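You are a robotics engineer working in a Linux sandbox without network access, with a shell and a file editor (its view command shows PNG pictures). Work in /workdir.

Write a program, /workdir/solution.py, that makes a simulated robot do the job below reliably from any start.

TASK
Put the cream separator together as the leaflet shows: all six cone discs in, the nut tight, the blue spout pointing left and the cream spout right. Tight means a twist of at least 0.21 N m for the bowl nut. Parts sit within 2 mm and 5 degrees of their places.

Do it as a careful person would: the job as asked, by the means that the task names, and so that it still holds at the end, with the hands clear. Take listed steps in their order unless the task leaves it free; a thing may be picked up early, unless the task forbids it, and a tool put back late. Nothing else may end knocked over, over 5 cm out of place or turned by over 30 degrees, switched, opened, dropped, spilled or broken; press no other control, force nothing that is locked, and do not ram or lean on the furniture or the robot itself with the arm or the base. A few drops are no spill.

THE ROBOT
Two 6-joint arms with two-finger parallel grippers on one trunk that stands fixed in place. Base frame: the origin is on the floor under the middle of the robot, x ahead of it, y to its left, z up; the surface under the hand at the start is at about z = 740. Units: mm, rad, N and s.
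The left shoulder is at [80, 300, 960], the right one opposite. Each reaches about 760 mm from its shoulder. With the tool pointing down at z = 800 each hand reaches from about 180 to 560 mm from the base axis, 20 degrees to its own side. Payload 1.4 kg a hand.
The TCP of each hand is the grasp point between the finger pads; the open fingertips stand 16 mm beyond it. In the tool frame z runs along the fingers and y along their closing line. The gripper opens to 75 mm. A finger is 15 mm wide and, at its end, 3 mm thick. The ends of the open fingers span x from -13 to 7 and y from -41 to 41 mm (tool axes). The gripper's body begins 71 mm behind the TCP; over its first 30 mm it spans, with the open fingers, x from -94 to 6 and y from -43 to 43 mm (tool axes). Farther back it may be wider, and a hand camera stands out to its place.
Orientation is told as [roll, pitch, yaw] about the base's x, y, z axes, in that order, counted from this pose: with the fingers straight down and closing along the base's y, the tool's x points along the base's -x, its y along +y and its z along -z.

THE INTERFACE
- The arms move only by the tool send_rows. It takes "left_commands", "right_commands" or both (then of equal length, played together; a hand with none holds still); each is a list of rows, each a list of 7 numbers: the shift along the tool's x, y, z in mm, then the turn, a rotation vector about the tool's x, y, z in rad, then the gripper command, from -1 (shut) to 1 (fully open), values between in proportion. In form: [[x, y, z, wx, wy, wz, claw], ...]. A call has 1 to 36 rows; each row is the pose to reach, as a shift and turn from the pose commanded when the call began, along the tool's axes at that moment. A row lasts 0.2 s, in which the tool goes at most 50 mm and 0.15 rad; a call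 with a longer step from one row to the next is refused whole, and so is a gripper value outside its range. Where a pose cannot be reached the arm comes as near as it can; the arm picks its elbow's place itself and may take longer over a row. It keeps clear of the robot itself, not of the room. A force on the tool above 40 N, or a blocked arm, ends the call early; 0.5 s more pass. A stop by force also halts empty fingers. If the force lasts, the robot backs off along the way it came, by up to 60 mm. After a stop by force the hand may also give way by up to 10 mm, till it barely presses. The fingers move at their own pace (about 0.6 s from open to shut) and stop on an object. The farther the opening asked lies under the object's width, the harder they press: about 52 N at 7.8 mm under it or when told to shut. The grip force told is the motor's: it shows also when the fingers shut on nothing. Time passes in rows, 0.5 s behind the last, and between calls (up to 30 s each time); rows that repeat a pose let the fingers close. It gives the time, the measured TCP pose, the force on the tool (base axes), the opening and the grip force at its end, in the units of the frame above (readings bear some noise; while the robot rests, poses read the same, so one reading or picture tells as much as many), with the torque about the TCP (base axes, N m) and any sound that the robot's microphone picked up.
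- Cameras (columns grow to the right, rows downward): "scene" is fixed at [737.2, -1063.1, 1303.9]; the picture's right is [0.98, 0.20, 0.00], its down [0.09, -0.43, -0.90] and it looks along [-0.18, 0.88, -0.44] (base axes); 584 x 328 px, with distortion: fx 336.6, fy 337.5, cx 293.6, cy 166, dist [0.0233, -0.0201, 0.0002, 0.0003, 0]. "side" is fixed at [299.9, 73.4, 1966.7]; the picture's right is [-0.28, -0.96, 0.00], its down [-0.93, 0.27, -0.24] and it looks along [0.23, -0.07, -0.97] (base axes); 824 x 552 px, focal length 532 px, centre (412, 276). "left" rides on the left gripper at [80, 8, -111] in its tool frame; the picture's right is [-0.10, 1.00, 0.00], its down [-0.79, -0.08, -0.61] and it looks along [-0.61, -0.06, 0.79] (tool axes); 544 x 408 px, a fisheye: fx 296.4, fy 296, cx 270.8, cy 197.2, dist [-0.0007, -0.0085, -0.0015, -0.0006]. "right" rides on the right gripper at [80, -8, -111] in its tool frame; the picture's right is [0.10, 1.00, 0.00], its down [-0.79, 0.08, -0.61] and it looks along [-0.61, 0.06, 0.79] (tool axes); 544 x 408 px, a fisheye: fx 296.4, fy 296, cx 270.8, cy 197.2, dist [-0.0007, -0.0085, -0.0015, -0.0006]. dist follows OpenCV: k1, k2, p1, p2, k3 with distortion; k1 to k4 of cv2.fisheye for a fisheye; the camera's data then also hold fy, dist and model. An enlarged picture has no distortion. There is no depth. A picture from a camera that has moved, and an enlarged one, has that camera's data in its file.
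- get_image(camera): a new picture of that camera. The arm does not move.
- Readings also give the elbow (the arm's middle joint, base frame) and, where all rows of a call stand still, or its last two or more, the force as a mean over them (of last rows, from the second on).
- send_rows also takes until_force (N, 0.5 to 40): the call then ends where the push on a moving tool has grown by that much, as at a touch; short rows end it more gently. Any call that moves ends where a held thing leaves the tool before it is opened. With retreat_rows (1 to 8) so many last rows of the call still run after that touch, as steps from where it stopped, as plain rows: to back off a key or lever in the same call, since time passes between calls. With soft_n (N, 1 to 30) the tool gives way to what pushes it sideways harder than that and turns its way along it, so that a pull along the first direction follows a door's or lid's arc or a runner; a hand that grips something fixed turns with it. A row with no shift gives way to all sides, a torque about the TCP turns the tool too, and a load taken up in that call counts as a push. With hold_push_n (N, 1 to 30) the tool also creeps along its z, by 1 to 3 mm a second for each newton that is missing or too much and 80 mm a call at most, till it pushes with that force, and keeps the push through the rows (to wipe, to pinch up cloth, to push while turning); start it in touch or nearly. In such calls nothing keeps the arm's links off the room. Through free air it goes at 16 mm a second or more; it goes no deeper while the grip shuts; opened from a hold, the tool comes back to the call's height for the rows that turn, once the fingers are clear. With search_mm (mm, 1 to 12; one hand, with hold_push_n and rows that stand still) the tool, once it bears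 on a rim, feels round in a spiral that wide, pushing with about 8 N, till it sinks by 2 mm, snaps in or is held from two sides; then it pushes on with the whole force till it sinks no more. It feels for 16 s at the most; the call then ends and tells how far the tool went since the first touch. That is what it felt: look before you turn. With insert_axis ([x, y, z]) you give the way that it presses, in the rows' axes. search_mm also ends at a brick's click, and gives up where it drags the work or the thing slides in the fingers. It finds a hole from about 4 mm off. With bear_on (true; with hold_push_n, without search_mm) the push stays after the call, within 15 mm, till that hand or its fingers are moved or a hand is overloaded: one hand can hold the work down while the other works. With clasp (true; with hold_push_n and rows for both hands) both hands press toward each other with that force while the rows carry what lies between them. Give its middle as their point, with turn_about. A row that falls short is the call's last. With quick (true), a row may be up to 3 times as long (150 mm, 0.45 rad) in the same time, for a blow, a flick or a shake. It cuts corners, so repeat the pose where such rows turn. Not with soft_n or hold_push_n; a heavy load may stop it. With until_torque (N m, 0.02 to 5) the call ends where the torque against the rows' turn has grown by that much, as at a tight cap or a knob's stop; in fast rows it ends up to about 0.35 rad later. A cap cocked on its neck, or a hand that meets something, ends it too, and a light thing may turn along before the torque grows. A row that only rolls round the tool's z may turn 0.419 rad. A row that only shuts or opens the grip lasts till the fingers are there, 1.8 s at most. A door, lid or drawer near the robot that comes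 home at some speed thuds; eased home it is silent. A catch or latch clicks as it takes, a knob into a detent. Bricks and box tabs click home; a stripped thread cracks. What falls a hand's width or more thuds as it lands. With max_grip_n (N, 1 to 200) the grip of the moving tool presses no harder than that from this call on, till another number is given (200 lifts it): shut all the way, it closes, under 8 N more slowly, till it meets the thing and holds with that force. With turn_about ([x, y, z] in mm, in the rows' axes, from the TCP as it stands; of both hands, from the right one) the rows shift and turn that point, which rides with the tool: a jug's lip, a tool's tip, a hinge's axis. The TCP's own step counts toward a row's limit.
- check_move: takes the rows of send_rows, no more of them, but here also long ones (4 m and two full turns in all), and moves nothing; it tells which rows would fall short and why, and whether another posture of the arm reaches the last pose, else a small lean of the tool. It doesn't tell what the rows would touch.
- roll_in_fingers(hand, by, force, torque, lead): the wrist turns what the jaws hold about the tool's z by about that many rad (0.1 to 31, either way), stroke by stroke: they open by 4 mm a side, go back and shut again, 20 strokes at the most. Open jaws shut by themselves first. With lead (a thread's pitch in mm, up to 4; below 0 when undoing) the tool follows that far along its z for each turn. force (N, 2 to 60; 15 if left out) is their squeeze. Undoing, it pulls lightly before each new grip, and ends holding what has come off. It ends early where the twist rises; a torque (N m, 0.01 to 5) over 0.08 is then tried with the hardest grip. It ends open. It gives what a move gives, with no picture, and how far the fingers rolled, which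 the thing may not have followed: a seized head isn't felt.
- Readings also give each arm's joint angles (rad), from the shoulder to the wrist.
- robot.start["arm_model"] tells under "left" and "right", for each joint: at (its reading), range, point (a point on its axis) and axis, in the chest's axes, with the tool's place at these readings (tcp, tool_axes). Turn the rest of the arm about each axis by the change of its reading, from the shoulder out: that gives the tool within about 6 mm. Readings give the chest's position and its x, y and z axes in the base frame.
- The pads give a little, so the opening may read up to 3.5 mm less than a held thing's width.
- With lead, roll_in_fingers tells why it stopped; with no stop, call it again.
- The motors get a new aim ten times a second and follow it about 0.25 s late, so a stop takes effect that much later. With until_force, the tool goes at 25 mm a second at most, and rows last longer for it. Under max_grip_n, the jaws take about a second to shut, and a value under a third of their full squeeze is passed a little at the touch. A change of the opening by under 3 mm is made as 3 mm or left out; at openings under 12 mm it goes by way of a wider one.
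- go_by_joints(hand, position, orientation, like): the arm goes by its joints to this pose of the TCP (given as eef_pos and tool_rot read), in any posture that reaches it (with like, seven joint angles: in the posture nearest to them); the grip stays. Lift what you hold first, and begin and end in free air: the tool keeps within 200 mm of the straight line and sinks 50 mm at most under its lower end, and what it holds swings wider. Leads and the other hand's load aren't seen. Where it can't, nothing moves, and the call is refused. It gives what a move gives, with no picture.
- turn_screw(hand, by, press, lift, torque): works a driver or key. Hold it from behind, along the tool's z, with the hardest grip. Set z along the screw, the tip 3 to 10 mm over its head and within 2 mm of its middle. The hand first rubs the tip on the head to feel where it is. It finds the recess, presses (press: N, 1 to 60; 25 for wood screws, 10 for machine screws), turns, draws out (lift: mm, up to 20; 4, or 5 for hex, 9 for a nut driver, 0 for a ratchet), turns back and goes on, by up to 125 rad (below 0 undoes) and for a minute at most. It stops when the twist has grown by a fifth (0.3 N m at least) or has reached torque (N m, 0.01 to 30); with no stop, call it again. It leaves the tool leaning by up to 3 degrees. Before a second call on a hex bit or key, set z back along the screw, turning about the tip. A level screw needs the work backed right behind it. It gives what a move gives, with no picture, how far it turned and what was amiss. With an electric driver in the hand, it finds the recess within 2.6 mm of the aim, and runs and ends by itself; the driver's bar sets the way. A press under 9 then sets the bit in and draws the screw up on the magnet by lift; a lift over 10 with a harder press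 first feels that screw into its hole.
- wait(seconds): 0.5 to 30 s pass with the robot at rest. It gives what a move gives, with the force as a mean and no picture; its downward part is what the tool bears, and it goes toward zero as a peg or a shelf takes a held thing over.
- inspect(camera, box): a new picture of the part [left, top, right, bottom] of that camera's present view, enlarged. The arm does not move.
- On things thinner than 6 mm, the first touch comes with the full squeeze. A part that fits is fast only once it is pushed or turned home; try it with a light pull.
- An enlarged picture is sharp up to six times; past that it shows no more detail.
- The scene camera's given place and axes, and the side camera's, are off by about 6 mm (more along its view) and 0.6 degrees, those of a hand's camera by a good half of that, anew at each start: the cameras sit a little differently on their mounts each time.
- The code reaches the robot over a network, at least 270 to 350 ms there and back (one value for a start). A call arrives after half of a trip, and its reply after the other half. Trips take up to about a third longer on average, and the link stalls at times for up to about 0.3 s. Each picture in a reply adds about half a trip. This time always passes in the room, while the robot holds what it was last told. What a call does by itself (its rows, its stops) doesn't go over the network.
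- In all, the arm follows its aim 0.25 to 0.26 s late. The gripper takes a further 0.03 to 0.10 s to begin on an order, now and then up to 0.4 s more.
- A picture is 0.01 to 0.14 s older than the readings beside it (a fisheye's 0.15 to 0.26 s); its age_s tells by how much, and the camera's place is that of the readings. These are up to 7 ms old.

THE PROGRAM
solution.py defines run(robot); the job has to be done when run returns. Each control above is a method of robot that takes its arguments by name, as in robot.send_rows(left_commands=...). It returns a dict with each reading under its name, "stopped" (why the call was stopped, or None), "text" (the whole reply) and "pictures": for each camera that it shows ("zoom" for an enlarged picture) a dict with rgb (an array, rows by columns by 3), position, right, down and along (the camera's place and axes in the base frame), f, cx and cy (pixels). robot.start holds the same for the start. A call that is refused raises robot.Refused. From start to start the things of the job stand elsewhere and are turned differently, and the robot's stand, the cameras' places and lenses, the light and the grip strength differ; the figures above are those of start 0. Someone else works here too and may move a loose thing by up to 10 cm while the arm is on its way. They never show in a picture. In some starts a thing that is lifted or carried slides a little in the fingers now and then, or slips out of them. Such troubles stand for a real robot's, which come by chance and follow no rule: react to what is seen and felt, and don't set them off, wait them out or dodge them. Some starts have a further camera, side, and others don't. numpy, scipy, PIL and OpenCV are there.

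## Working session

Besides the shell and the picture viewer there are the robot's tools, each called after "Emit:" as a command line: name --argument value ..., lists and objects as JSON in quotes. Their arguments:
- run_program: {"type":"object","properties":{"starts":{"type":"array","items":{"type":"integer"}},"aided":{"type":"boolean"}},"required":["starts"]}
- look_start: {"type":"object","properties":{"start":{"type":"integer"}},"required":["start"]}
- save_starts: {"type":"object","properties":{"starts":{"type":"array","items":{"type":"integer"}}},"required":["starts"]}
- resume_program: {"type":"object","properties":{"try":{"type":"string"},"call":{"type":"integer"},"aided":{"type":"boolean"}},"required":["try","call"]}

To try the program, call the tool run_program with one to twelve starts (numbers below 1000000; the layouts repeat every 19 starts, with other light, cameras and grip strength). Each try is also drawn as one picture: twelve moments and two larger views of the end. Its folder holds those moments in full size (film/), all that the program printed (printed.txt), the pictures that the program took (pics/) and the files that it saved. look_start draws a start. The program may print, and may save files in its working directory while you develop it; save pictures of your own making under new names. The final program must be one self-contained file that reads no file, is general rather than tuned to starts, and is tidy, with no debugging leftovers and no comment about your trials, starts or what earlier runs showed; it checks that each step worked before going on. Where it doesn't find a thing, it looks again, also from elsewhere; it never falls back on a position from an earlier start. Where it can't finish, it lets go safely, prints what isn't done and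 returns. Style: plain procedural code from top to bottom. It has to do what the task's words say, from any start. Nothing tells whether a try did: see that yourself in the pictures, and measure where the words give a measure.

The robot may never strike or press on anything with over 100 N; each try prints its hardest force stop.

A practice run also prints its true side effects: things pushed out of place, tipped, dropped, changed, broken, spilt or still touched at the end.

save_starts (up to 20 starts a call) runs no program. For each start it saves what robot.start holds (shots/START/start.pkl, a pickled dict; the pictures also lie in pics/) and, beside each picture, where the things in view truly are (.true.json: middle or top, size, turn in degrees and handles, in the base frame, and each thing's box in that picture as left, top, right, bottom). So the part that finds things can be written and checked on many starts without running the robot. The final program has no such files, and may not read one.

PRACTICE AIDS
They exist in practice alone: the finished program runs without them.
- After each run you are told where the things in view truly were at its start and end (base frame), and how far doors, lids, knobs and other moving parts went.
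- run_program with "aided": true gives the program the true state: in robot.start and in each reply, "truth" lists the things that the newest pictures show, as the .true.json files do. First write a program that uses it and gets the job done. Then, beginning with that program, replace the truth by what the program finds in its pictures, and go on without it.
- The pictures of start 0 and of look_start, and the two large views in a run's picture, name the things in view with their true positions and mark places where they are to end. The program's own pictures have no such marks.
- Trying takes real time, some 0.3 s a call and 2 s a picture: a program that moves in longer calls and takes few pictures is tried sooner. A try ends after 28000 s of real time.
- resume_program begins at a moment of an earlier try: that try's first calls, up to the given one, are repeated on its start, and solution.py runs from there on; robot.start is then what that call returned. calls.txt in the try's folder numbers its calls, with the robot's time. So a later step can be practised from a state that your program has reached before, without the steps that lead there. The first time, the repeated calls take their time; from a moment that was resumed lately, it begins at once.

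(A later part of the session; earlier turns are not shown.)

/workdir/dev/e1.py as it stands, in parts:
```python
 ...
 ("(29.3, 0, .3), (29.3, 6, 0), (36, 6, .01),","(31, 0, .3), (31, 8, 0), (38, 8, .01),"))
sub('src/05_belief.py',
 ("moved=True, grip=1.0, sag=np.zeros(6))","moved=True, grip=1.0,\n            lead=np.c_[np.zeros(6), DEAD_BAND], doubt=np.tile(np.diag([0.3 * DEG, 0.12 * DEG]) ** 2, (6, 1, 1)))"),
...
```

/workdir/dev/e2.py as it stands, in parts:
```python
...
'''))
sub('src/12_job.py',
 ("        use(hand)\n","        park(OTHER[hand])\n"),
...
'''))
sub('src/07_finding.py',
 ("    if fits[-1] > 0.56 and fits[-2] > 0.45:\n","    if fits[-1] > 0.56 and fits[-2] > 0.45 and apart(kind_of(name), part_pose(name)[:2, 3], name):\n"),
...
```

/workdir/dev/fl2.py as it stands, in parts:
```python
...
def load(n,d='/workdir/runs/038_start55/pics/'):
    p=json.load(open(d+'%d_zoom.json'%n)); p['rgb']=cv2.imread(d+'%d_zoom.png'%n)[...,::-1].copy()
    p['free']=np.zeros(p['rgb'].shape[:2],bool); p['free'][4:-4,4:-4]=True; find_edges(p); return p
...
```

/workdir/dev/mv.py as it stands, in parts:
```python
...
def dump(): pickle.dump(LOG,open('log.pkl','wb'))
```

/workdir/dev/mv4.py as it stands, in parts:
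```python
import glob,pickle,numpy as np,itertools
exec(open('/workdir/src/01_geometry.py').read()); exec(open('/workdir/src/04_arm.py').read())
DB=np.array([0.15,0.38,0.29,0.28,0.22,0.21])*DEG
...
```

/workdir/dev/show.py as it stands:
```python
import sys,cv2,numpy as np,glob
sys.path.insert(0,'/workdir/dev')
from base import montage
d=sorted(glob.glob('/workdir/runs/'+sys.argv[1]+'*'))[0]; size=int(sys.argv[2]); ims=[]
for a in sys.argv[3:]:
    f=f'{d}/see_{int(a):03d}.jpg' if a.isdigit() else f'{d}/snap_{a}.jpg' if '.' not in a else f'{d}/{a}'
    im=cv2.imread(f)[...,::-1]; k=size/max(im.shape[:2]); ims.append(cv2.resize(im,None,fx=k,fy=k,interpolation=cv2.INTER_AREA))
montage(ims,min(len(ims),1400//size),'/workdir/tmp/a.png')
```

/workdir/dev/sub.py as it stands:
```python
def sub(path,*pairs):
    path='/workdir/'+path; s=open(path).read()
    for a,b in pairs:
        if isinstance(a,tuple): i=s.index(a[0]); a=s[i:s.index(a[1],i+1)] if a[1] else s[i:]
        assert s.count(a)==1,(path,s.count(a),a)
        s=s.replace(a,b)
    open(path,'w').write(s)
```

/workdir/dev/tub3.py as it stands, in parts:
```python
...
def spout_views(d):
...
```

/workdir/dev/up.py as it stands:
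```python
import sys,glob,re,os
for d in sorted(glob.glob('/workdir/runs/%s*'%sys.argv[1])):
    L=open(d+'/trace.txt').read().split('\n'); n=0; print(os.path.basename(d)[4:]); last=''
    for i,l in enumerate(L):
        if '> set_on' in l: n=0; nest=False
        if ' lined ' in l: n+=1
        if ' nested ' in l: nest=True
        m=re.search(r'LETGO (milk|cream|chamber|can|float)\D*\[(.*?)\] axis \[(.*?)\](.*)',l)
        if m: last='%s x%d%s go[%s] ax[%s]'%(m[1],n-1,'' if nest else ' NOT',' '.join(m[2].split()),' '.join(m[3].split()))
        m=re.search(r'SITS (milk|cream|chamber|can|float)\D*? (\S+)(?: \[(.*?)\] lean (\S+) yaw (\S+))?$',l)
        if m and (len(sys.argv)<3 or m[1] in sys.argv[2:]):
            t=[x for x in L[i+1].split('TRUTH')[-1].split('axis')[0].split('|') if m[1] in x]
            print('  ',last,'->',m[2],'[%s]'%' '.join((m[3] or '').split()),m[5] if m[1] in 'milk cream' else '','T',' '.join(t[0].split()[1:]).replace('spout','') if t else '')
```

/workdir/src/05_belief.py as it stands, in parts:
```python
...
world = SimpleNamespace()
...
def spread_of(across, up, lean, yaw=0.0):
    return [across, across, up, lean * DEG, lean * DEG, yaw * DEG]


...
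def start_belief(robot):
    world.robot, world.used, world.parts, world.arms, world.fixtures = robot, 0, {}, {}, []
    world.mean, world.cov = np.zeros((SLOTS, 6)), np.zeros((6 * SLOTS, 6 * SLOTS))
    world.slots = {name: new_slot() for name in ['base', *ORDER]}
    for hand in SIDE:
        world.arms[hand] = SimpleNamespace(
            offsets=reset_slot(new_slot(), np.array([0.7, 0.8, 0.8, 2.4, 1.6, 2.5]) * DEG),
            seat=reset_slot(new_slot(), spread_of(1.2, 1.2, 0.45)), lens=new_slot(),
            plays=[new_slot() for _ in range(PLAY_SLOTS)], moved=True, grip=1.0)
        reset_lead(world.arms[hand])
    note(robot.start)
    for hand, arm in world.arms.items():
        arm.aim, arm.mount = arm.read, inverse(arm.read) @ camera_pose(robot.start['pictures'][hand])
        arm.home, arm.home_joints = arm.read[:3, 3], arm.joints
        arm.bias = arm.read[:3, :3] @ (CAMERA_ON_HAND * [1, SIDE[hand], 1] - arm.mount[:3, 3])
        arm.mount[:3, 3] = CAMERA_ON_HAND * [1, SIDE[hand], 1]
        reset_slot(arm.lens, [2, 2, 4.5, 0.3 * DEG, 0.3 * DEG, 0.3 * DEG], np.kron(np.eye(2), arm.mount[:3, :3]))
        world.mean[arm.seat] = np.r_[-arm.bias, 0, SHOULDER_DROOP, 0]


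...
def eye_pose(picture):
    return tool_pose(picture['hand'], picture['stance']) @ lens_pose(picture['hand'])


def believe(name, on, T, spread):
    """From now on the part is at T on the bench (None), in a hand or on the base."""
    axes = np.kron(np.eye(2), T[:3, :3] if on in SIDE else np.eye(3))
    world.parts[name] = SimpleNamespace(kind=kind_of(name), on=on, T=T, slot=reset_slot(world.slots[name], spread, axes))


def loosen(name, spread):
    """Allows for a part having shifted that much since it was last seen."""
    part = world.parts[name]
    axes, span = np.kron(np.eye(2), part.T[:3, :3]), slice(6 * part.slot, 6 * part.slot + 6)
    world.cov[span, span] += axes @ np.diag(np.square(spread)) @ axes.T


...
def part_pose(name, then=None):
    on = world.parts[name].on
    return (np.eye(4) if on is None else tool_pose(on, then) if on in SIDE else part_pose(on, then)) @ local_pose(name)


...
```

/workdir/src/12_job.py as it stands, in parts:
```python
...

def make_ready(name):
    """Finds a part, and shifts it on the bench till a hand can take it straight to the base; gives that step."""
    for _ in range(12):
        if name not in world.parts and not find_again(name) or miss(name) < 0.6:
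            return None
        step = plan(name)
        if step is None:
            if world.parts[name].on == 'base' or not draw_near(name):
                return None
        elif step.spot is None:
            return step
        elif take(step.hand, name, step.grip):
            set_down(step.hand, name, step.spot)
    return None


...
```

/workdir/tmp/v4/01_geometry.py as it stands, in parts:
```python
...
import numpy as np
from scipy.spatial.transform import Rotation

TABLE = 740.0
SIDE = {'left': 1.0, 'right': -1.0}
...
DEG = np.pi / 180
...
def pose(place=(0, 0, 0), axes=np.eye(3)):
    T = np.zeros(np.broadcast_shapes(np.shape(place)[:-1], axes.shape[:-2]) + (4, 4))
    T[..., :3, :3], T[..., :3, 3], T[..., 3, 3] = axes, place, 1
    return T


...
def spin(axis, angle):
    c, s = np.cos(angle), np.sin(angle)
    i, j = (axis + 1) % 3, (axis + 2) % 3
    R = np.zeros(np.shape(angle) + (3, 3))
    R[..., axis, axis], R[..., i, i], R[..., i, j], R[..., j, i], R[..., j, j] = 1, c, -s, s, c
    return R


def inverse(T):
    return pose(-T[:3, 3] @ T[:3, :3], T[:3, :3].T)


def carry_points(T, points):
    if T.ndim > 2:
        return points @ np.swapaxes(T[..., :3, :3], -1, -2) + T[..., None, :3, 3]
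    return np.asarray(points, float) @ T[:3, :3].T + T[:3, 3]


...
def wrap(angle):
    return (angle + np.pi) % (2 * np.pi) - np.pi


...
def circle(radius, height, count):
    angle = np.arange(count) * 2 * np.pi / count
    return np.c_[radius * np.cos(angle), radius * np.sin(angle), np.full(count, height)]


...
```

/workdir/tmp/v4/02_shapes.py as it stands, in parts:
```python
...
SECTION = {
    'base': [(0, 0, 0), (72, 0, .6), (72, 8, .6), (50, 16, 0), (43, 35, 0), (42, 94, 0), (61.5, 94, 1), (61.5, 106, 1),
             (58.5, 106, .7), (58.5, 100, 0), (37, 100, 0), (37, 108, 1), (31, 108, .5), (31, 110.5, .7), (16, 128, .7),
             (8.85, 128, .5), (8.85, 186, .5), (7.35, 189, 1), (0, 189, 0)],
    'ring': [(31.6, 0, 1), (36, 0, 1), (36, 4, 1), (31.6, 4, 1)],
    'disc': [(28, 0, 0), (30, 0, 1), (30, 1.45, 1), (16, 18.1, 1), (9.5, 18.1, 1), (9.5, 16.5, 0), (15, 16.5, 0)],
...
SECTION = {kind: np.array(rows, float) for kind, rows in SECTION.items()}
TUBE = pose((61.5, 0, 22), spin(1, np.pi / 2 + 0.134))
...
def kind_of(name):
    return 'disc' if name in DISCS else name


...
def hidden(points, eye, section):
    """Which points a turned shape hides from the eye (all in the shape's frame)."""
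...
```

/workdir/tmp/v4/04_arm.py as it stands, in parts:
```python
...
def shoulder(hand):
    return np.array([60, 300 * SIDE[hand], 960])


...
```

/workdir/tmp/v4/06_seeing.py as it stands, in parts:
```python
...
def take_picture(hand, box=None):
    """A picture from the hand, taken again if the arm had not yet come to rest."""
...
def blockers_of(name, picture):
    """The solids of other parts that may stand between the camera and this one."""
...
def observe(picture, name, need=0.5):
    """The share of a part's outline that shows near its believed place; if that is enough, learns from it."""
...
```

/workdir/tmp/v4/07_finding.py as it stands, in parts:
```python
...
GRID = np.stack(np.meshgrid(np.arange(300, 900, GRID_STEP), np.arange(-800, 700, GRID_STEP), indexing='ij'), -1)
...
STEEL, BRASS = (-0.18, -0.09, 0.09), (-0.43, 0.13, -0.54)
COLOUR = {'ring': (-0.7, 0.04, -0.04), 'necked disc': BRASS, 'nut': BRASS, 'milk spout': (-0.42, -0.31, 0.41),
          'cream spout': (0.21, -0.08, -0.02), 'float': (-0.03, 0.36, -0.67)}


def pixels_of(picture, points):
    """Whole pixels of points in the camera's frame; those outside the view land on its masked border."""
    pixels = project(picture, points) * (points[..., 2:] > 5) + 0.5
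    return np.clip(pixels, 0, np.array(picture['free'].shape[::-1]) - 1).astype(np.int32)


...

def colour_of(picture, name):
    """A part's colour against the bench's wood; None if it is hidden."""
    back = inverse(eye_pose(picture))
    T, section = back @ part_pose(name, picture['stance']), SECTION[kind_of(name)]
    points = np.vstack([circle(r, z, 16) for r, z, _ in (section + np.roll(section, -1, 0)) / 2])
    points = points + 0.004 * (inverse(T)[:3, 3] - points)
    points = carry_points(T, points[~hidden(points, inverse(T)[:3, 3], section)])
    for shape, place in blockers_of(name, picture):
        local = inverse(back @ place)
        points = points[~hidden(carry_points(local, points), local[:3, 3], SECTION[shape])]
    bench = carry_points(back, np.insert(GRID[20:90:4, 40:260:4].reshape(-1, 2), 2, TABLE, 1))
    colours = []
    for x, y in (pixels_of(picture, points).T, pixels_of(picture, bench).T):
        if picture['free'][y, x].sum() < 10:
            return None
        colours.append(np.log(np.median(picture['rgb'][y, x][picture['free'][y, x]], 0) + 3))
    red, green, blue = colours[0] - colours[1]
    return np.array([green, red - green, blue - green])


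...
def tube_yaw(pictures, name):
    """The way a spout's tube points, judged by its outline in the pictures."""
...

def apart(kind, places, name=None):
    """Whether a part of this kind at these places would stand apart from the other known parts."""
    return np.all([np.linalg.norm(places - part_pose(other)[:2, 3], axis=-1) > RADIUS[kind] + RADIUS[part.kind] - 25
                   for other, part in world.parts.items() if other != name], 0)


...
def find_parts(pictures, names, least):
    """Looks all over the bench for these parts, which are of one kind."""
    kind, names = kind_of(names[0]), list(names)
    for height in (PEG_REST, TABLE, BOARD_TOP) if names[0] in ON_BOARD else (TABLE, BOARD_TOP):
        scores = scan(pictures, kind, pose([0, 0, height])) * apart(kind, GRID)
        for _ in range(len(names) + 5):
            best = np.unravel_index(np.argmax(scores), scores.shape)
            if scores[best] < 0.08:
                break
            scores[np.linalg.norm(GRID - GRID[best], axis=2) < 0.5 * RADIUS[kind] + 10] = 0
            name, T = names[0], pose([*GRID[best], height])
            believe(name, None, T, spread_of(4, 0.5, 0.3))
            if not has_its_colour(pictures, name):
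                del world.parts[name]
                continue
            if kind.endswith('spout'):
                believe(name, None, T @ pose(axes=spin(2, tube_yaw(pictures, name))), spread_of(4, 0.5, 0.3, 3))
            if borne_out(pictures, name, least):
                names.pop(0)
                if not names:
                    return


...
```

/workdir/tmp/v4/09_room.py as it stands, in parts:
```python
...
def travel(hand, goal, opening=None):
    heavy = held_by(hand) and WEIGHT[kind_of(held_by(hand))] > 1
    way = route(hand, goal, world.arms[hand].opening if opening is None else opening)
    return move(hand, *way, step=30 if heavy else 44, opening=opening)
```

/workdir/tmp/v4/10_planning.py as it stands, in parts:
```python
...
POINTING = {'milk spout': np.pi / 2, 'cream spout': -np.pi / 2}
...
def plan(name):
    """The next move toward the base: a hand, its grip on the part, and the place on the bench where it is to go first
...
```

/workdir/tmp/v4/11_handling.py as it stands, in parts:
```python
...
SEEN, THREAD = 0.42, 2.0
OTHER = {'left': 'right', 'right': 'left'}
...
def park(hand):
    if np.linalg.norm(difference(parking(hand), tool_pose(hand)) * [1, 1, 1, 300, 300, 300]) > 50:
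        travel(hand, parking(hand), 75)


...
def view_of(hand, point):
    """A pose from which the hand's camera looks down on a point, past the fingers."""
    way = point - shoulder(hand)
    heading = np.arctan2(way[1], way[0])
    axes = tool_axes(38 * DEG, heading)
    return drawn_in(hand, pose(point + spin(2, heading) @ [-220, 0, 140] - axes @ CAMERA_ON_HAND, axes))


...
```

```bash
cd /workdir/dev && cat > /tmp/e.py <<'E'
from sub import sub
s=open('/workdir/src/07_finding.py').read()
a=s.index('def colour_of'); b=s.index('def apart(')
new='''def colours_at(picture, points):
    """Brightness, redness and blueness, as logarithms, at points in the camera's frame, and which of them are free."""
    x, y = np.moveaxis(pixels_of(picture, points), -1, 0)
    red, green, blue = np.moveaxis(2 * np.log(picture['soft'][y, x]), -1, 0)
    return np.stack([green, red - green, blue - green], -1), picture['free'][y, x]


def main_colour(picture, points):
    colours, free = colours_at(picture, points)
    return np.median(colours[free], 0) if free.sum() >= 10 else np.full(3, np.nan)


def unblocked(picture, name, points):
    """Which of a part's points, given in the camera's frame, no other part hides."""
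    back, shown = inverse(eye_pose(picture)), np.ones(len(points), bool)
    for shape, place in blockers_of(name, picture):
        local = inverse(back @ place)
        shown &= ~hidden(carry_points(local, points), local[:3, 3], SECTION[shape])
    return shown


def colour_of(picture, name):
    """The colour of a part's body; not a number if it is hidden."""
    T, section = inverse(eye_pose(picture)) @ part_pose(name, picture['stance']), SECTION[kind_of(name)]
    points = np.vstack([circle(r, z, 16) for r, z, _ in (section + np.roll(section, -1, 0)) / 2])
    points = points + 0.004 * (inverse(T)[:3, 3] - points)
    points = carry_points(T, points[~hidden(points, inverse(T)[:3, 3], section)])
    return main_colour(picture, points[unblocked(picture, name, points)])


def has_its_colour(pictures, name):
    bench = np.insert(GRID[20:90:4, 40:260:4].reshape(-1, 2), 2, TABLE, 1)
    colours = np.array([colour_of(picture, name) - main_colour(picture, carry_points(inverse(eye_pose(picture)), bench))
                        for picture in pictures])
    colours = colours[np.isfinite(colours[:, 0])]
    return len(colours) > 0 and (np.abs(np.median(colours, 0) - COLOUR.get(name, STEEL)) < [0.55, 0.2, 0.3]).all()


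def tube_votes(picture, name):
    """For each turn of a spout about its axis, how a picture speaks for its tube lying there: for it where a band of
    the spout's colour stands out, against it where another colour shows, and neither way where it would be hidden."""
    T = inverse(eye_pose(picture)) @ part_pose(name, picture['stance'])
    tubes, eye = pose(axes=spin(2, TUBE_TURNS)) @ TUBE, inverse(T)[:3, 3]
    lines = carry_points(tubes, np.linspace([0, 0, 10], [0, 0, 68], 12))
    across = np.cross(tubes[:, None, :3, 2], lines - eye).reshape(-1, 3)
    points, across = lines.reshape(-1, 3), 11 * across / np.linalg.norm(across, axis=1, keepdims=True)
    (middle, free), *sides = [colours_at(picture, carry_points(T, points + k * across)) for k in (0, 1, -1)]
    shown = free & ~hidden(2 * points - eye, eye, SECTION[name]) & unblocked(picture, name, carry_points(T, points))
    lighter, tolerance = TUBE_COLOUR[name]
    unlike = np.sum(((middle - colour_of(picture, name) - lighter) / tolerance) ** 2, 1)
    band = np.min([1 - np.exp(-np.sum(((side - middle) / tolerance) ** 2, 1)) for side, _ in sides], 0)
    votes = np.nan_to_num(shown * (np.exp(-unlike / 4) * band - 0.5 * np.clip(unlike / 4 - 1, 0, 1)))
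    return votes.reshape(len(TUBE_TURNS), -1).mean(1) * min(1, 500 / np.linalg.norm(eye)) ** 2


def aim_tube(pictures, name):
    """Counts the pictures' votes on a spout's tube, and turns the belief if they clearly have it pointing elsewhere."""
    votes = 0.8 * world.tubes[name] + sum(tube_votes(picture, name) for picture in pictures)
    best = np.argmax(votes + 0.2 * gaussian_filter1d(votes, 8, mode='wrap'))
    if votes[best] > votes[np.arange(-2, 3)].max() + 0.15:
        world.parts[name].T = world.parts[name].T @ pose(axes=spin(2, TUBE_TURNS[best]))
        loosen(name, spread_of(0, 0, 0, 4))
        votes = np.roll(votes, -best)
    world.tubes[name] = votes


'''
open('/workdir/src/07_finding.py','w').write(s[:a]+new+s[b:])
sub('src/07_finding.py',("""'float': (-0.03, 0.36, -0.67)}
""","""'float': (-0.03, 0.36, -0.67)}

# A spout's tube against its body, on the same scales, and by how much that varies.
TUBE_COLOUR = {'milk spout': ((0.3, -0.06, 0.06), (0.3, 0.1, 0.12)), 'cream spout': ((0.48, -0.03, 0.05), (0.2, 0.05, 0.08))}
TUBE_TURNS = np.arange(180) * 2 * DEG
"""),("""                believe(name, None, T @ pose(axes=spin(2, tube_yaw(pictures, name))), spread_of(4, 0.5, 0.3, 3))
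""","""                world.tubes[name] = np.zeros(len(TUBE_TURNS))
                aim_tube(pictures, name)
"""))
sub('src/01_geometry.py',("from scipy.spatial","from scipy.ndimage import gaussian_filter1d\nfrom scipy.spatial"))
sub('src/05_belief.py',("""    world.robot, world.used, world.parts, world.arms, world.fixtures = robot, 0, {}, {}, []
""","""    world.robot, world.used, world.parts, world.arms, world.tubes, world.fixtures = robot, 0, {}, {}, {}, []
"""))
E
PYTHONPATH=. python /tmp/e.py
cat > tub5.py <<'E'
exec(open('tub3.py').read().split("if __name__=='__main__':\n  out")[0])
if sys.argv[1]=='f':
  for f in sorted(glob.glob('../tmp/tub/*.pkl')):
    s=int(os.path.basename(f)[:-4]); w,pics=pickle.load(open(f,'rb')); vars(world).update(w); o=[]
    for p in pics: p['soft']=cv2.GaussianBlur(np.sqrt(p['rgb'].astype(np.float32) + 4), (0, 0), 0.9)
    for n in ('milk spout','cream spout'):
        if n in world.parts:
            v=sum(tube_votes(p,n) for p in pics); b=np.argmax(v+0.2*gaussian_filter1d(v,8,mode='wrap')); o.append('%s %4d° %.2f far %.2f'%(n[:4],wrap(TUBE_TURNS[b])/DEG,v[b],v[10:-10].max()))
    print(s,s%19,' | '.join(o))
else:
  R=[]
  for d in sorted(glob.glob('/workdir/runs/04[0-3]_start*')):
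    if not os.path.exists(d+'/trace.txt') or not os.path.exists(d+'/calls.txt'): continue
    for k,(i,n,p,T,z) in enumerate(spout_views(d)):
        if k%2 or observe(p,n)<0.45: continue
        v=tube_votes(p,n); R.append((os.path.basename(d),i,n,T[2,3],v))
  pickle.dump(R,open('../tmp/votes.pkl','wb'))
E
(python tub5.py c > /dev/null & python tub5.py f; wait)
python - <<'E'
import pickle,numpy as np
np.set_printoptions(precision=2,suppress=True)
R=pickle.load(open('../tmp/votes.pkl','rb'))
for n in ('milk spout','cream spout'):
  for hi in (0,1):
    o=[r for r in R if r[2]==n and (r[3]>800)==hi and not('64' in r[0] and 'milk' in n)]
    t=np.array([r[4][np.arange(-2,3)].max() for r in o]); f=np.array([r[4][10:-10].max() for r in o])
    print(n,hi,len(o),'true',np.percentile(t,[0,5,25,50,90]),'false',np.percentile(f,[50,90,100]),'worst',[(r[0],r[1],round(x,2)) for r,x in zip(o,f-t) if x>0.1])
print([(r[1],round(r[4][np.arange(-2,3)].max(),2),r[4].argmax()*2,round(r[4].max(),2)) for r in R if '64' in r[0] and 'milk' in r[2]][:12])
E
```

```text
0 0 milk    0° 2.68 far -0.21 | crea    0° 2.34 far -1.00
21 2 milk    0° 2.35 far -0.80 | crea    0° 3.28 far -1.19
26 7 milk    0° 0.36 far -0.53 | crea    0° 4.02 far -0.91
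30 11 milk    4° 1.81 far -0.59 | crea    0° 2.82 far -0.92
32 13 milk   -9° 2.03 far -0.06 | crea   -1° 4.96 far -0.86
33 14 milk    0° 1.83 far -0.44 | crea    2° 3.13 far -1.25
34 15 milk    0° 1.34 far -0.69 | crea    0° 4.04 far -1.24
35 16 milk   -1° 2.67 far -0.48 | crea   -1° 3.01 far -1.30
36 17 milk    0° 2.51 far -0.75 | crea    2° 3.50 far -0.65
37 18 milk    0° 1.53 far -0.28 | crea    0° 2.34 far -0.97
38 0 milk   -1° 2.92 far -0.16 | crea    2° 2.42 far -1.00
39 1 milk    2° 1.71 far -0.29 | crea    2° 3.84 far -0.10
40 2 milk   -1° 2.40 far -0.75 | crea    0° 3.69 far -1.17
41 3 milk   -1° 2.44 far -0.89 | crea    2° 3.81 far -0.49
42 4 milk   -1° 2.99 far -0.66 | crea    0° 2.05 far -0.57
43 5 milk   -1° 2.06 far -0.13 | crea    2° 3.26 far -1.13
46 8 milk    6° 1.31 far -0.76 | crea   -1° 3.60 far -0.47
47 9 milk    0° 2.62 far -0.73 | crea   -1° 1.58 far -1.06
48 10 milk    2° 2.25 far -0.29 | crea   -1° 3.30 far -1.30
49 11 milk   -8° 1.83 far -0.56 | crea    2° 2.59 far -0.96
50 12 milk   -1° 1.86 far -0.63 | crea   -1° 1.58 far -1.09
55 17 milk    0° 2.00 far -0.72 | crea    2° 3.32 far -0.57
6 6 milk    2° 1.97 far -0.49 | crea    0° 2.03 far -1.06
60 3 milk    0° 2.53 far -0.73 | crea    2° 3.21 far -0.51
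63 6 milk    2° 1.37 far -0.50 | crea    2° 2.08 far -0.95
64 7 milk    2° 0.16 far -0.30 | crea    0° 3.94 far -0.89
65 8 milk   -1° 1.96 far -0.72 | crea    0° 4.18 far -0.44
73 16 milk   -1° 2.56 far -0.36 | crea    2° 3.69 far -1.30
75 18 milk    0° 1.63 far -0.34 | crea    0° 2.21 far -0.83
milk spout 0 15 true [0.   0.   0.09 0.58 0.89] false [0.   0.28 0.4 ] worst []
milk spout 1 49 true [-0.4  -0.11  0.22  0.48  0.84] false [0.   0.35 0.46] worst [('043_start65', 311, np.float64(0.72)), ('043_start65', 321, np.float64(0.63)), ('043_start75', 312, np.float64(0.66))]
cream spout 0 11 true [0.   0.02 0.41 0.78 0.95] false [0.   0.35 0.78] worst [('043_start60', 312, np.float64(0.14))]
cream spout 1 77 true [0.   0.   0.01 0.06 0.62] false [0.06 0.23 0.62] worst [('043_start64', 487, np.float64(0.13)), ('043_start64', 492, np.float64(0.15)), ('043_start64', 510, np.float64(0.13)), ('043_start64', 515, np.float64(0.13)), ('043_start64', 584, np.float64(0.11)), ('043_start64', 599, np.float64(0.22)), ('043_start65', 331, np.float64(0.15)), ('043_start65', 336, np.float64(0.19)), ('043_start65', 366, np.float64(0.16)), ('043_start73', 304, np.float64(0.12)), ('043_start73', 309, np.float64(0.17)), ('043_start73', 314, np.float64(0.13)), ('043_start73', 319, np.float64(0.11))]
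[(244, np.float64(0.0), np.int64(0), np.float64(0.0)), (246, np.float64(-0.24), np.int64(340), np.float64(0.09)), (248, np.float64(-0.15), np.int64(88), np.float64(0.01)), (250, np.float64(-0.16), np.int64(138), np.float64(0.05)), (256, np.float64(-0.1), np.int64(140), np.float64(0.06)), (262, np.float64(-0.19), np.int64(172), np.float64(0.13)), (268, np.float64(-0.16), np.int64(180), np.float64(0.19)), (274, np.float64(-0.29), np.int64(262), np.float64(0.35)), (280, np.float64(-0.37), np.int64(262), np.float64(0.12)), (282, np.float64(-0.2), np.int64(238), np.float64(0.0)), (288, np.float64(-0.12), np.int64(268), np.float64(0.34)), (294, np.float64(-0.16), np.int64(262), np.float64(0.3))]
```

```bash
cd /workdir/dev && cat > /tmp/e.py <<'E'
from sub import sub
s=open('/workdir/src/07_finding.py').read()
a=s.index('def aim_tube'); b=s.index('def apart(')
new='''def aim_tube(pictures, name):
    """Turns the belief about a spout on the bench to where the pictures best have its tube, and notes if it showed."""
    votes = sum(tube_votes(picture, name) for picture in pictures)
    best = np.argmax(votes + 0.2 * gaussian_filter1d(votes, 8, mode='wrap'))
    believe(name, None, part_pose(name) @ pose(axes=spin(2, TUBE_TURNS[best])), spread_of(4, 0.5, 0.3, 4))
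    world.tube_seen[name] = votes[best] > 0.45


'''
open('/workdir/src/07_finding.py','w').write(s[:a]+new+s[b:])
sub('src/07_finding.py',("""                world.tubes[name] = np.zeros(len(TUBE_TURNS))
""",""))
sub('src/05_belief.py',("""    world.robot, world.used, world.parts, world.arms, world.tubes, world.fixtures = robot, 0, {}, {}, {}, []
""","""    world.robot, world.used, world.parts, world.arms, world.tube_seen, world.fixtures = robot, 0, {}, {}, {}, []
"""))
sub('src/12_job.py',("""def make_ready(name):""",'''def find_tube(name):
    """Looks down on a spout whose tube has stayed hidden behind it."""
    place, pictures = part_pose(name)[:3, 3] + [0, 0, 70], []
    for hand in sorted(SIDE, key=lambda hand: np.linalg.norm(shoulder(hand) - place)):
        park(OTHER[hand])
        travel(hand, view_of(hand, place), 75)
        pictures.append(take_picture(hand))
        if observe(pictures[-1], name, SEEN) >= SEEN:
            aim_tube(pictures, name)
            observe(pictures[-1], name, SEEN)
        if world.tube_seen[name]:
            return


def make_ready(name):'''),("""        step = plan(name)
        if step is None:
            if world""","""        if name in POINTING and world.parts[name].on is None and not world.tube_seen[name]:
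            find_tube(name)
        step = plan(name)
        if step is None:
            if world"""))
E
PYTHONPATH=. python /tmp/e.py; cd ..; grep -n "PIN\|SITS \(cream\|chamber\|float\|can\)\|STACK\|TRUTH\|CHECKP\|LETGO" runs/043_start64/trace.txt | awk -F: '$1>700' | cut -d: -f2- | cut -c1-250 | sed 's/  */ /g' | head -70
```

```text
[597] TRUTH necked disc [645. -50.] z878 t0 | hood [645. -50.] z852 t0 | milk spout [645.5 -49.6] z840 t0 y25.0 | nut [645. -50.] z919 t0 y-34.0 axis [644.9 -49.3 840.6]
[627] LETGO milk spout [ 0.4 0.1 101.1] axis [-0. -0.1] yaw 89.9
[632] PIN milk spout [0.4 0.5 0.4] [-0.2 0. ] > [0.5 0.4]
[632] TRUTH necked disc [645. -50.] z878 t0 | hood [645. -50.] z852 t0 | milk spout [646.4 -48.7] z840 t0 y44.0 | nut [645. -50.] z919 t0 y-34.0 axis [644.9 -49.3 840.6]
[654] LETGO milk spout [ -0.3 -0.4 101.4] axis [-0. 0.1] yaw 89.9
[659] PIN milk spout [ 0.2 -0.5 0.6] [-0.1 -0.1] > [ 0.3 -0.5]
[659] TRUTH necked disc [645. -50.] z878 t0 | hood [645. -50.] z852 t0 | milk spout [645.7 -49.8] z840 t0 y51.0 | nut [645. -50.] z919 t0 y-34.0 axis [645. -49.2 840.6]
[699] LETGO milk spout [ -0.4 0.2 101.4] axis [-0. 0.] yaw 90.1
[704] PIN milk spout [-0.7 0. 0.5] [-0.1 -0. ] > [-0.6 -0. ]
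[704] TRUTH necked disc [645. -50.] z878 t0 | hood [645. -50.] z852 t0 | milk spout [644.5 -50.1] z840 t0 y67.0 | nut [645. -50.] z919 t0 y-34.0 axis [645. -49.1 840.6]
[704] CHECKPOINT cream spout clock 1875
[733] LETGO cream spout [ 0. 0.2 137.6] axis [-0.1 0. ] yaw -90.0
[740] PIN cream spout [0.4 0.2 0.5] [-0.1 -0.1] > [ 0.6 -0.1]
[740] SITS cream spout 1.00 [ 0.6 -0.1 136.3] lean 0.1 yaw -85.0
[740] TRUTH necked disc [645. -50.] z878 t0 | hood [645. -50.] z852 t0 | milk spout [645.7 -50.5] z840 t0 y69.0 | cream spout [645.4 -50.1] z876 t0 y-86.0 | nut [645. -50.] z919 t0 y-34.0 axis [644.9 -49.2 876.7]
[740] STACK [-0.8 -0.7] [ 0.6 -0.1]
[767] LETGO cream spout [ -0.4 0.4 137.9] axis [0.2 0. ] yaw -90.1
[772] PIN cream spout [-0.6 1.3 0.3] [-0.1 -0.1] > [-0.4 1.1]
[772] SITS cream spout 0.56 [ -0.4 1.1 136.2] lean 0.1 yaw -88.3
[772] TRUTH necked disc [645. -50.] z878 t0 | hood [645. -50.] z852 t0 | milk spout [644.1 -49.3] z840 t0 y68.0 | cream spout [644.4 -48. ] z876 t0 y-89.0 | nut [645. -50.] z919 t0 y-34.0 axis [644.9 -49.2 876.6]
[772] STACK [-1.6 0.1] [-0.4 1.1]
[772] CHECKPOINT chamber clock 2035
[799] LETGO chamber [ -0.4 0.3 173. ] axis [0. 0.]
[804] PIN chamber [-1. 1.9 0.7] [-0.1 0. ] > [-0.8 1.6]
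[804] SITS chamber 0.89 [ -0.8 1.6 172.5] lean 0.0 yaw -14.9
[804] TRUTH necked disc [645. -50.] z878 t0 | hood [645. -50.] z852 t0 | milk spout [644.1 -49.3] z840 t0 y68.0 | cream spout [644. -49.] z876 t0 y-90.0 | chamber [644. -49.] z912 t0 | nut [645. -50.] z919 t0 y-34.0 axis [644.8 -49.3 912.6]
[804] STACK [-1.8 0.3] [-0.8 1.5] [-0.8 1.6]
[873] LETGO chamber [ -1.2 0.3 172.8] axis [-0. 0.1]
[878] PIN chamber [-1.5 0.7 0.6] [-0.1 0.1] > [-1.3 0.5]
[878] SITS chamber 0.68 [ -1.3 0.5 172.4] lean 0.1 yaw -15.0
[878] TRUTH necked disc [645. -50.] z878 t0 | hood [645. -50.] z852 t0 | milk spout [643.7 -49.5] z840 t0 y69.0 | cream spout [644.7 -49. ] z876 t0 y-88.0 | chamber [644. -49.] z912 t0 | nut [645. -50.] z919 t0 y-34.0 axis [644.9 -48.8 912.7]
[878] STACK [-1.8 0.6] [-1.3 0.3] [-1.3 0.5]
[878] CHECKPOINT float clock 2283
[915] LETGO float [ -0.9 1.2 199.3] axis [0.2 0. ]
[923] PIN float [-0.7 1.2 0.6] [-0.1 0.1] > [-0.6 1.2]
[923] SITS float 0.65 [ -0.6 1.2 198.4] lean 0.1 yaw 33.8
[923] TRUTH necked disc [645. -50.] z878 t0 | hood [645. -50.] z852 t0 | milk spout [643.7 -49.5] z840 t0 y69.0 | cream spout [644.7 -49. ] z876 t0 y-88.0 | chamber [644. -49.] z912 t0 | float [644. -48.] z938 t0 | nut [645. -50.] z919 t0 y-34.0 ax
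[923] STACK [-1.8 0.6] [-1.1 0.1] [-0.8 0.1] [-0.6 1.2]
[923] CHECKPOINT can clock 2399
[947] LETGO can [ -0.9 0.4 221.8] axis [-0. 0.1]
[952] PIN can [-2.2 1.3 -0.2] [-0.3 0. ] > [-2.3 1.3]
[952] SITS can 1.30 [ -2.3 1.3 219.8] lean 0.2 yaw 41.3
[952] TRUTH necked disc [645. -50.] z878 t0 | hood [645. -50.] z852 t0 | milk spout [644.7 -49.5] z840 t0 y69.0 | cream spout [644.7 -49. ] z876 t0 y-88.0 | chamber [644. -49.] z912 t0 | float [644. -48.] z938 t0 | can [644. -49.] z960 t0 | nut [64
[952] STACK [-1.8 0.6] [-1.3 0.4] [-2. 1.4] [-1. 1.9] [-2.3 1.3]
[979] LETGO can [ -0.8 0.2 221.1] axis [ 0. -0.]
[984] PIN can [-1.3 1.2 -0.1] [-0.3 0.1] > [-1.3 1.2]
[984] SITS can 0.89 [ -1.3 1.2 219.9] lean 0.2 yaw 33.6
[984] TRUTH necked disc [645. -50.] z878 t0 | hood [645. -50.] z852 t0 | milk spout [646.7 -49.5] z840 t0 y69.0 | cream spout [645.7 -50. ] z876 t0 y-88.0 | chamber [645. -50.] z912 t0 | float [644. -48.] z938 t0 | can [646. -50.] z960 t0 | nut [64
[984] STACK [-1.8 0.7] [-1.4 0.5] [-1.6 1.3] [-1. 2.] [-1.3 1.2]
[1117] LETGO can [ 2. 1.2 235.2] axis [-0.1 -0.1]
[1124] SITS can inf [ 11.2 0.6 227.7] lean 12.3 yaw 24.8
[1124] TRUTH necked disc [645. -50.] z878 t0 | hood [645. -50.] z852 t0 | milk spout [646.3 -49.8] z840 t0 y70.0 | cream spout [646.1 -49.1] z876 t0 y-87.0 | chamber [647. -50.] z912 t0 | float [645. -48.] z938 t0 | can [648. -50.] z942 t12 | nut [
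[1124] STACK [-1.8 0.7] [-1.3 0.5] [0.9 0.2] [-0.6 1.9] [11.2 0.6]
[1165] LETGO can [ 0.2 -1.4 220.9] axis [-0. 0.2]
[1170] PIN can [-0.7 0.3 0.1] [-0.3 0.2] > [-0.7 0.3]
[1170] SITS can 0.38 [ -0.7 0.3 220. ] lean 0.2 yaw 18.8
[1170] TRUTH necked disc [645. -50.] z878 t0 | hood [645. -50.] z852 t0 | milk spout [646.3 -49.8] z840 t0 y70.0 | cream spout [646.1 -50.1] z876 t0 y-87.0 | chamber [645. -50.] z912 t0 | float [643. -48.] z938 t0 | can [645. -50.] z960 t0 | nut [6
[1170] STACK [-1.8 0.7] [-1.3 0.5] [-0.4 0.3] [-0.7 2. ] [-0.7 0.3]
```

```bash
cd /workdir && awk -F'[][]' '$2>=984 && $2<=1030' runs/043_start64/trace.txt | grep -v "see#.* \(base\|cream spout\|milk spout\) " | cut -c1-150 | sed 's/  */ /g' | head -60; python dev/up.py 043 can
```

```text
[984] see#695 l z chamber fit 0.91 OK at [644.5 -48.9 912.9] axis [-0.5 -0.2] inno [-0.5 -0.6 1.6]
[984] see#696 l z can fit 0.94 OK at [640.7 -43.8 961.2] axis [-0.6 0. ] inno [ 2.5 0.6 -4.2]
[984] PIN can [-1.3 1.2 -0.1] [-0.3 0.1] > [-1.3 1.2]
[984] SITS can 0.89 [ -1.3 1.2 219.9] lean 0.2 yaw 33.6
[984] TRUTH necked disc [645. -50.] z878 t0 | hood [645. -50.] z852 t0 | milk spout [646.7 -49.5] z840 t0 y69.0 | cream spout [645.7 -50. ] z876 t0 
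[984] STACK [-1.8 0.7] [-1.4 0.5] [-1.6 1.3] [-1. 2.] [-1.3 1.2]
[984] > make_ready can
[984] PLAN can right tilt 74 head 6 cost 0.6 spot None slack 77
[984] < make_ready {hand=right grip=<[-35. -77. 76.] y127> cost=0.6 spot=None}
[984] > take right can <[-35. -77. 76.] y127>
[986] see#697 r w can fit 0.84 OK at [645.3 -50. 961. ] axis [-0.4 0. ] inno [-3. -0.2 1.9]
[988] see#698 r z can fit 0.92 OK at [644.6 -50.2 960.8] axis [-0.4 0.1] inno [-0.3 0.1 -1.1]
[991] gripped r tcp [ 658.6 -132.2 1037.6] open 7.6 F [-1. -0.8 1.7] M [12. 36. 11.]
[993] see#699 r z can fit 0.57 OK at [641.7 -48.4 985.2] axis [-6.8 -1.6] inno [ 0. 1.2 -1.4]
[993] < take True
[993] > set_on right can
[995] see#700 r z can fit 0.55 OK at [643.4 -48.3 984. ] axis [0. 0.3] inno [-0.3 -0.3 0.4]
[995] see#701 r z chamber fit 0.89 OK at [643.8 -47.7 913.1] axis [-0.4 -0. ] inno [-1.4 -0.2 3.7]
[996] see#703 l z chamber fit 0.88 OK at [644.3 -48.3 913.2] axis [-0.4 -0.2] inno [-0.1 -0.1 0.7]
[996] see#704 l z can fit 0.42 OK at [641.8 -49. 982.9] axis [-0. 0.8] inno [-0.5 -0.4 1.9]
[997] lined can [ -1.5 1.5 245.4] axis [-0.2 0.2]
[999] see#705 r z can fit 0.58 OK at [648. -48.8 975.1] axis [-0.1 -0.4] inno [-0.2 -0.5 1.7]
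[999] see#706 r z chamber fit 0.91 OK at [644.2 -48. 913.2] axis [-0.4 -0. ] inno [-1. 0.2 3.3]
[1000] see#708 l z chamber fit 0.88 OK at [644.9 -48.9 913.1] axis [-0.4 -0.2] inno [-0.3 -0.4 1.1]
[1000] see#709 l z can fit 0.52 OK at [645.6 -49.1 974. ] axis [-0.1 0.3] inno [-0.2 -0.2 0.8]
[1003] lined can [ -0.3 0.7 231.7] axis [0. 0.]
[1005] wiggled True r tcp [ 666.3 -129.1 1045.4] open 6.0 F [2.9 0.8 0.4] M [-11. 1. -3.]
[1006] see#710 r z can fit 0.58 OK at [646.8 -48.9 971. ] axis [-0.4 -0.6] inno [ 0.4 0.1 -0.1]
[1006] see#711 r z chamber fit 0.91 OK at [644.4 -48.1 913.2] axis [-0.5 0. ] inno [-0.8 0.1 2.8]
[1007] see#713 l z chamber fit 0.57 OK at [645.6 -49.3 912.9] axis [-0.2 0.2] inno [-0.3 -0.6 1.6]
[1007] see#714 l z can fit 0.53 OK at [644.9 -49.1 969.9] axis [-0.3 0.1] inno [-0.3 -0.4 0.8]
[1010] see#715 r z can fit 0.57 OK at [646.8 -49.4 974.4] axis [-0.1 -0.2] inno [ 0. 0.1 -1. ]
[1010] see#716 r z chamber fit 0.86 OK at [644.5 -48.3 913.3] axis [-0.4 -0. ] inno [-1.4 0.1 2.4]
[1011] see#718 l z chamber fit 0.65 OK at [645.4 -48.9 913. ] axis [-0.2 0.2] inno [ 0. -0.4 1.1]
[1011] see#719 l z can fit 0.50 OK at [645.2 -48.9 973.6] axis [-0.3 0.4] inno [-0.1 -0.2 0.7]
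[1011] lined can [ 0.1 0.6 232.9] axis [0.1 0.3]
[1013] wiggled True r tcp [ 676.3 -125.4 1045.6] open 6.0 F [-2.1 -0.8 -2.3] M [-11. -4. -1.]
[1014] see#720 r z can fit 0.62 OK at [642.2 -50. 970.6] axis [ 0.1 -0.3] inno [-0.2 0.6 -2.6]
[1014] see#721 r z chamber fit 0.88 OK at [644.6 -48.2 913.2] axis [-0.5 0. ] inno [0. 0.3 1.5]
[1015] see#723 l z chamber fit 0.64 OK at [645.2 -48.4 913.1] axis [-0.3 0.2] inno [ 0.2 -0.2 0.6]
[1015] see#724 l z can fit 0.51 OK at [640.4 -47.3 969.7] axis [-0.1 0.1] inno [ 0.9 0.5 -2.4]
[1018] see#725 r z can fit 0.62 OK at [643.1 -48.6 973.9] axis [-0.5 -1. ] inno [-0.3 1.8 -1.9]
[1018] see#726 r z chamber fit 0.88 OK at [644.8 -48.1 913.1] axis [-0.5 0. ] inno [1.6 0.6 1.8]
[1019] see#728 l z chamber fit 0.67 OK at [646.2 -49.5 912.8] axis [-0.3 0.2] inno [-0.3 -0.7 1.9]
[1019] see#729 l z can fit 0.51 OK at [644.9 -51.1 971.7] axis [-0.2 -0.1] inno [-0.2 -1.1 2.9]
[1022] lined can [ 0.1 0.6 233.8] axis [-0.1 0. ]
[1024] wiggled True r tcp [ 659.5 -132.6 1045.3] open 6.0 F [-0.6 0.5 -0.7] M [-7. -2. 0.]
[1025] see#730 r z can fit 0.59 OK at [645.1 -48.5 971.4] axis [-0.4 -0.5] inno [-0.7 0.5 -0.1]
[1025] see#731 r z chamber fit 0.87 OK at [645. -48.1 913.1] axis [-0.4 0. ] inno [0.3 0.1 1.9]
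[1026] see#733 l z chamber fit 0.85 OK at [645.1 -48.4 913.2] axis [-0.4 -0.1] inno [-0. -0.2 0.4]
[1026] see#734 l z can fit 0.54 OK at [646.9 -52.3 970.1] axis [-0.1 0.3] inno [-1.8 -0.9 4.5]
[1029] see#735 r z can fit 0.60 OK at [645.2 -49.2 973.8] axis [-0.1 -0.3] inno [-0.3 0.1 -0.1]
[1029] see#736 r z chamber fit 0.89 OK at [644.8 -48.4 913.4] axis [-0.4 -0. ] inno [-1.4 0.4 2.1]
[1030] see#738 l z chamber fit 0.86 OK at [645.7 -49.1 913. ] axis [-0.5 -0.1] inno [-0.4 -0.4 1.1]
[1030] see#739 l z can fit 0.52 OK at [645.2 -49.4 972.1] axis [-0. 0.6] inno [-0.1 -1.1 2.1]
start60
   can x1 go[-0.9 0.2 221.4] ax[0.1 0.] -> 1.04 [-2.1 0.2 219.6]  T [595. 1.] z960 t0
   can x1 go[-0.9 0.3 222.1] ax[-0.1 0.] -> 0.65 [-1. 0.8 219.8]  T [595. 0.] z960 t0
start61
start63
   can x1 go[-0.1 -0.2 221.9] ax[-0. -0.] -> 0.41 [-0.2 -0.8 220.]  T [ 596. -100.] z960 t0
start64
   can x1 go[-0.9 0.4 221.8] ax[-0. 0.1] -> 1.30 [-2.3 1.3 219.8]  T [644. -49.] z960 t0
   can x1 go[-0.8 0.2 221.1] ax[0. -0.] -> 0.89 [-1.3 1.2 219.9]  T [646. -50.] z960 t0
   can x12 NOT go[2. 1.2 235.2] ax[-0.1 -0.1] -> inf [11.2 0.6 227.7]  T [648. -50.] z942 t12
   can x1 go[0.2 -1.4 220.9] ax[-0. 0.2] -> 0.38 [-0.7 0.3 220.]  T [645. -50.] z960 t0
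start65
   can x1 go[0.1 -0.3 221.3] ax[-0. 0.] -> 0.19 [-0.3 0.2 219.8]  T [ 595. -100.] z960 t0
start68
start70
start71
start72
start73
   can x2 go[0.2 0.7 220.2] ax[0. 0.1] -> 0.60 [-0.9 0.9 219.8]  T [ 646. -100.] z960 t0
start75
   can x1 go[0.2 0.9 220.3] ax[-0.1 0.1] -> 1.21 [-1.2 2.1 219.7]  T [595. -99.] z960 t0
   can x1 go[-0.7 1.8 222.8] ax[-0.1 0.1] -> 1.63 [-1.2 3. 219.6]  T [595. -99.] z960 t0
   can x1 go[-0.8 2.3 220.4] ax[0.2 0.1] -> 1.54 [-1.1 2.9 219.6]  T [596. -99.] z960 t0
   can x2 go[-0.2 2.1 221.4] ax[0.1 -0.1] -> 0.78 [-0.4 1.5 219.9]  T [596. -99.] z960 t0
```

```bash
cd /workdir && python dev/show.py 043_start64 340 696 698 699 700 704 705 709 714; grep -h "see#.* can fit" runs/043_start6[035]/trace.txt runs/043_start7[35]/trace.txt | awk '{print $3,$7}' | sort | awk '{a[$1]=a[$1]" "$2} END{for(k in a) print k,a[k]}'
```

```text
l  0.00 0.00 0.61 0.62 0.63 0.64 0.65 0.66 0.67 0.68 0.68 0.69 0.69 0.70 0.70 0.71 0.72 0.73 0.75 0.75 0.76 0.76 0.76 0.76 0.77 0.77 0.78 0.78 0.78 0.79 0.79 0.79 0.79 0.80 0.80 0.80 0.80 0.80 0.81 0.83 0.84 0.85 0.85 0.85 0.89 0.89 0.93 0.94
r  0.69 0.70 0.71 0.71 0.72 0.72 0.72 0.72 0.73 0.74 0.74 0.74 0.74 0.75 0.76 0.76 0.76 0.77 0.77 0.78 0.78 0.78 0.78 0.78 0.78 0.78 0.79 0.79 0.79 0.79 0.79 0.80 0.80 0.80 0.80 0.80 0.80 0.81 0.81 0.81 0.81 0.81 0.81 0.82 0.82 0.82 0.83 0.83 0.83 0.84 0.84 0.85 0.85 0.85 0.85 0.85 0.85 0.86 0.86 0.86 0.86 0.87 0.87 0.87 0.87 0.88 0.89 0.90 0.91
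```

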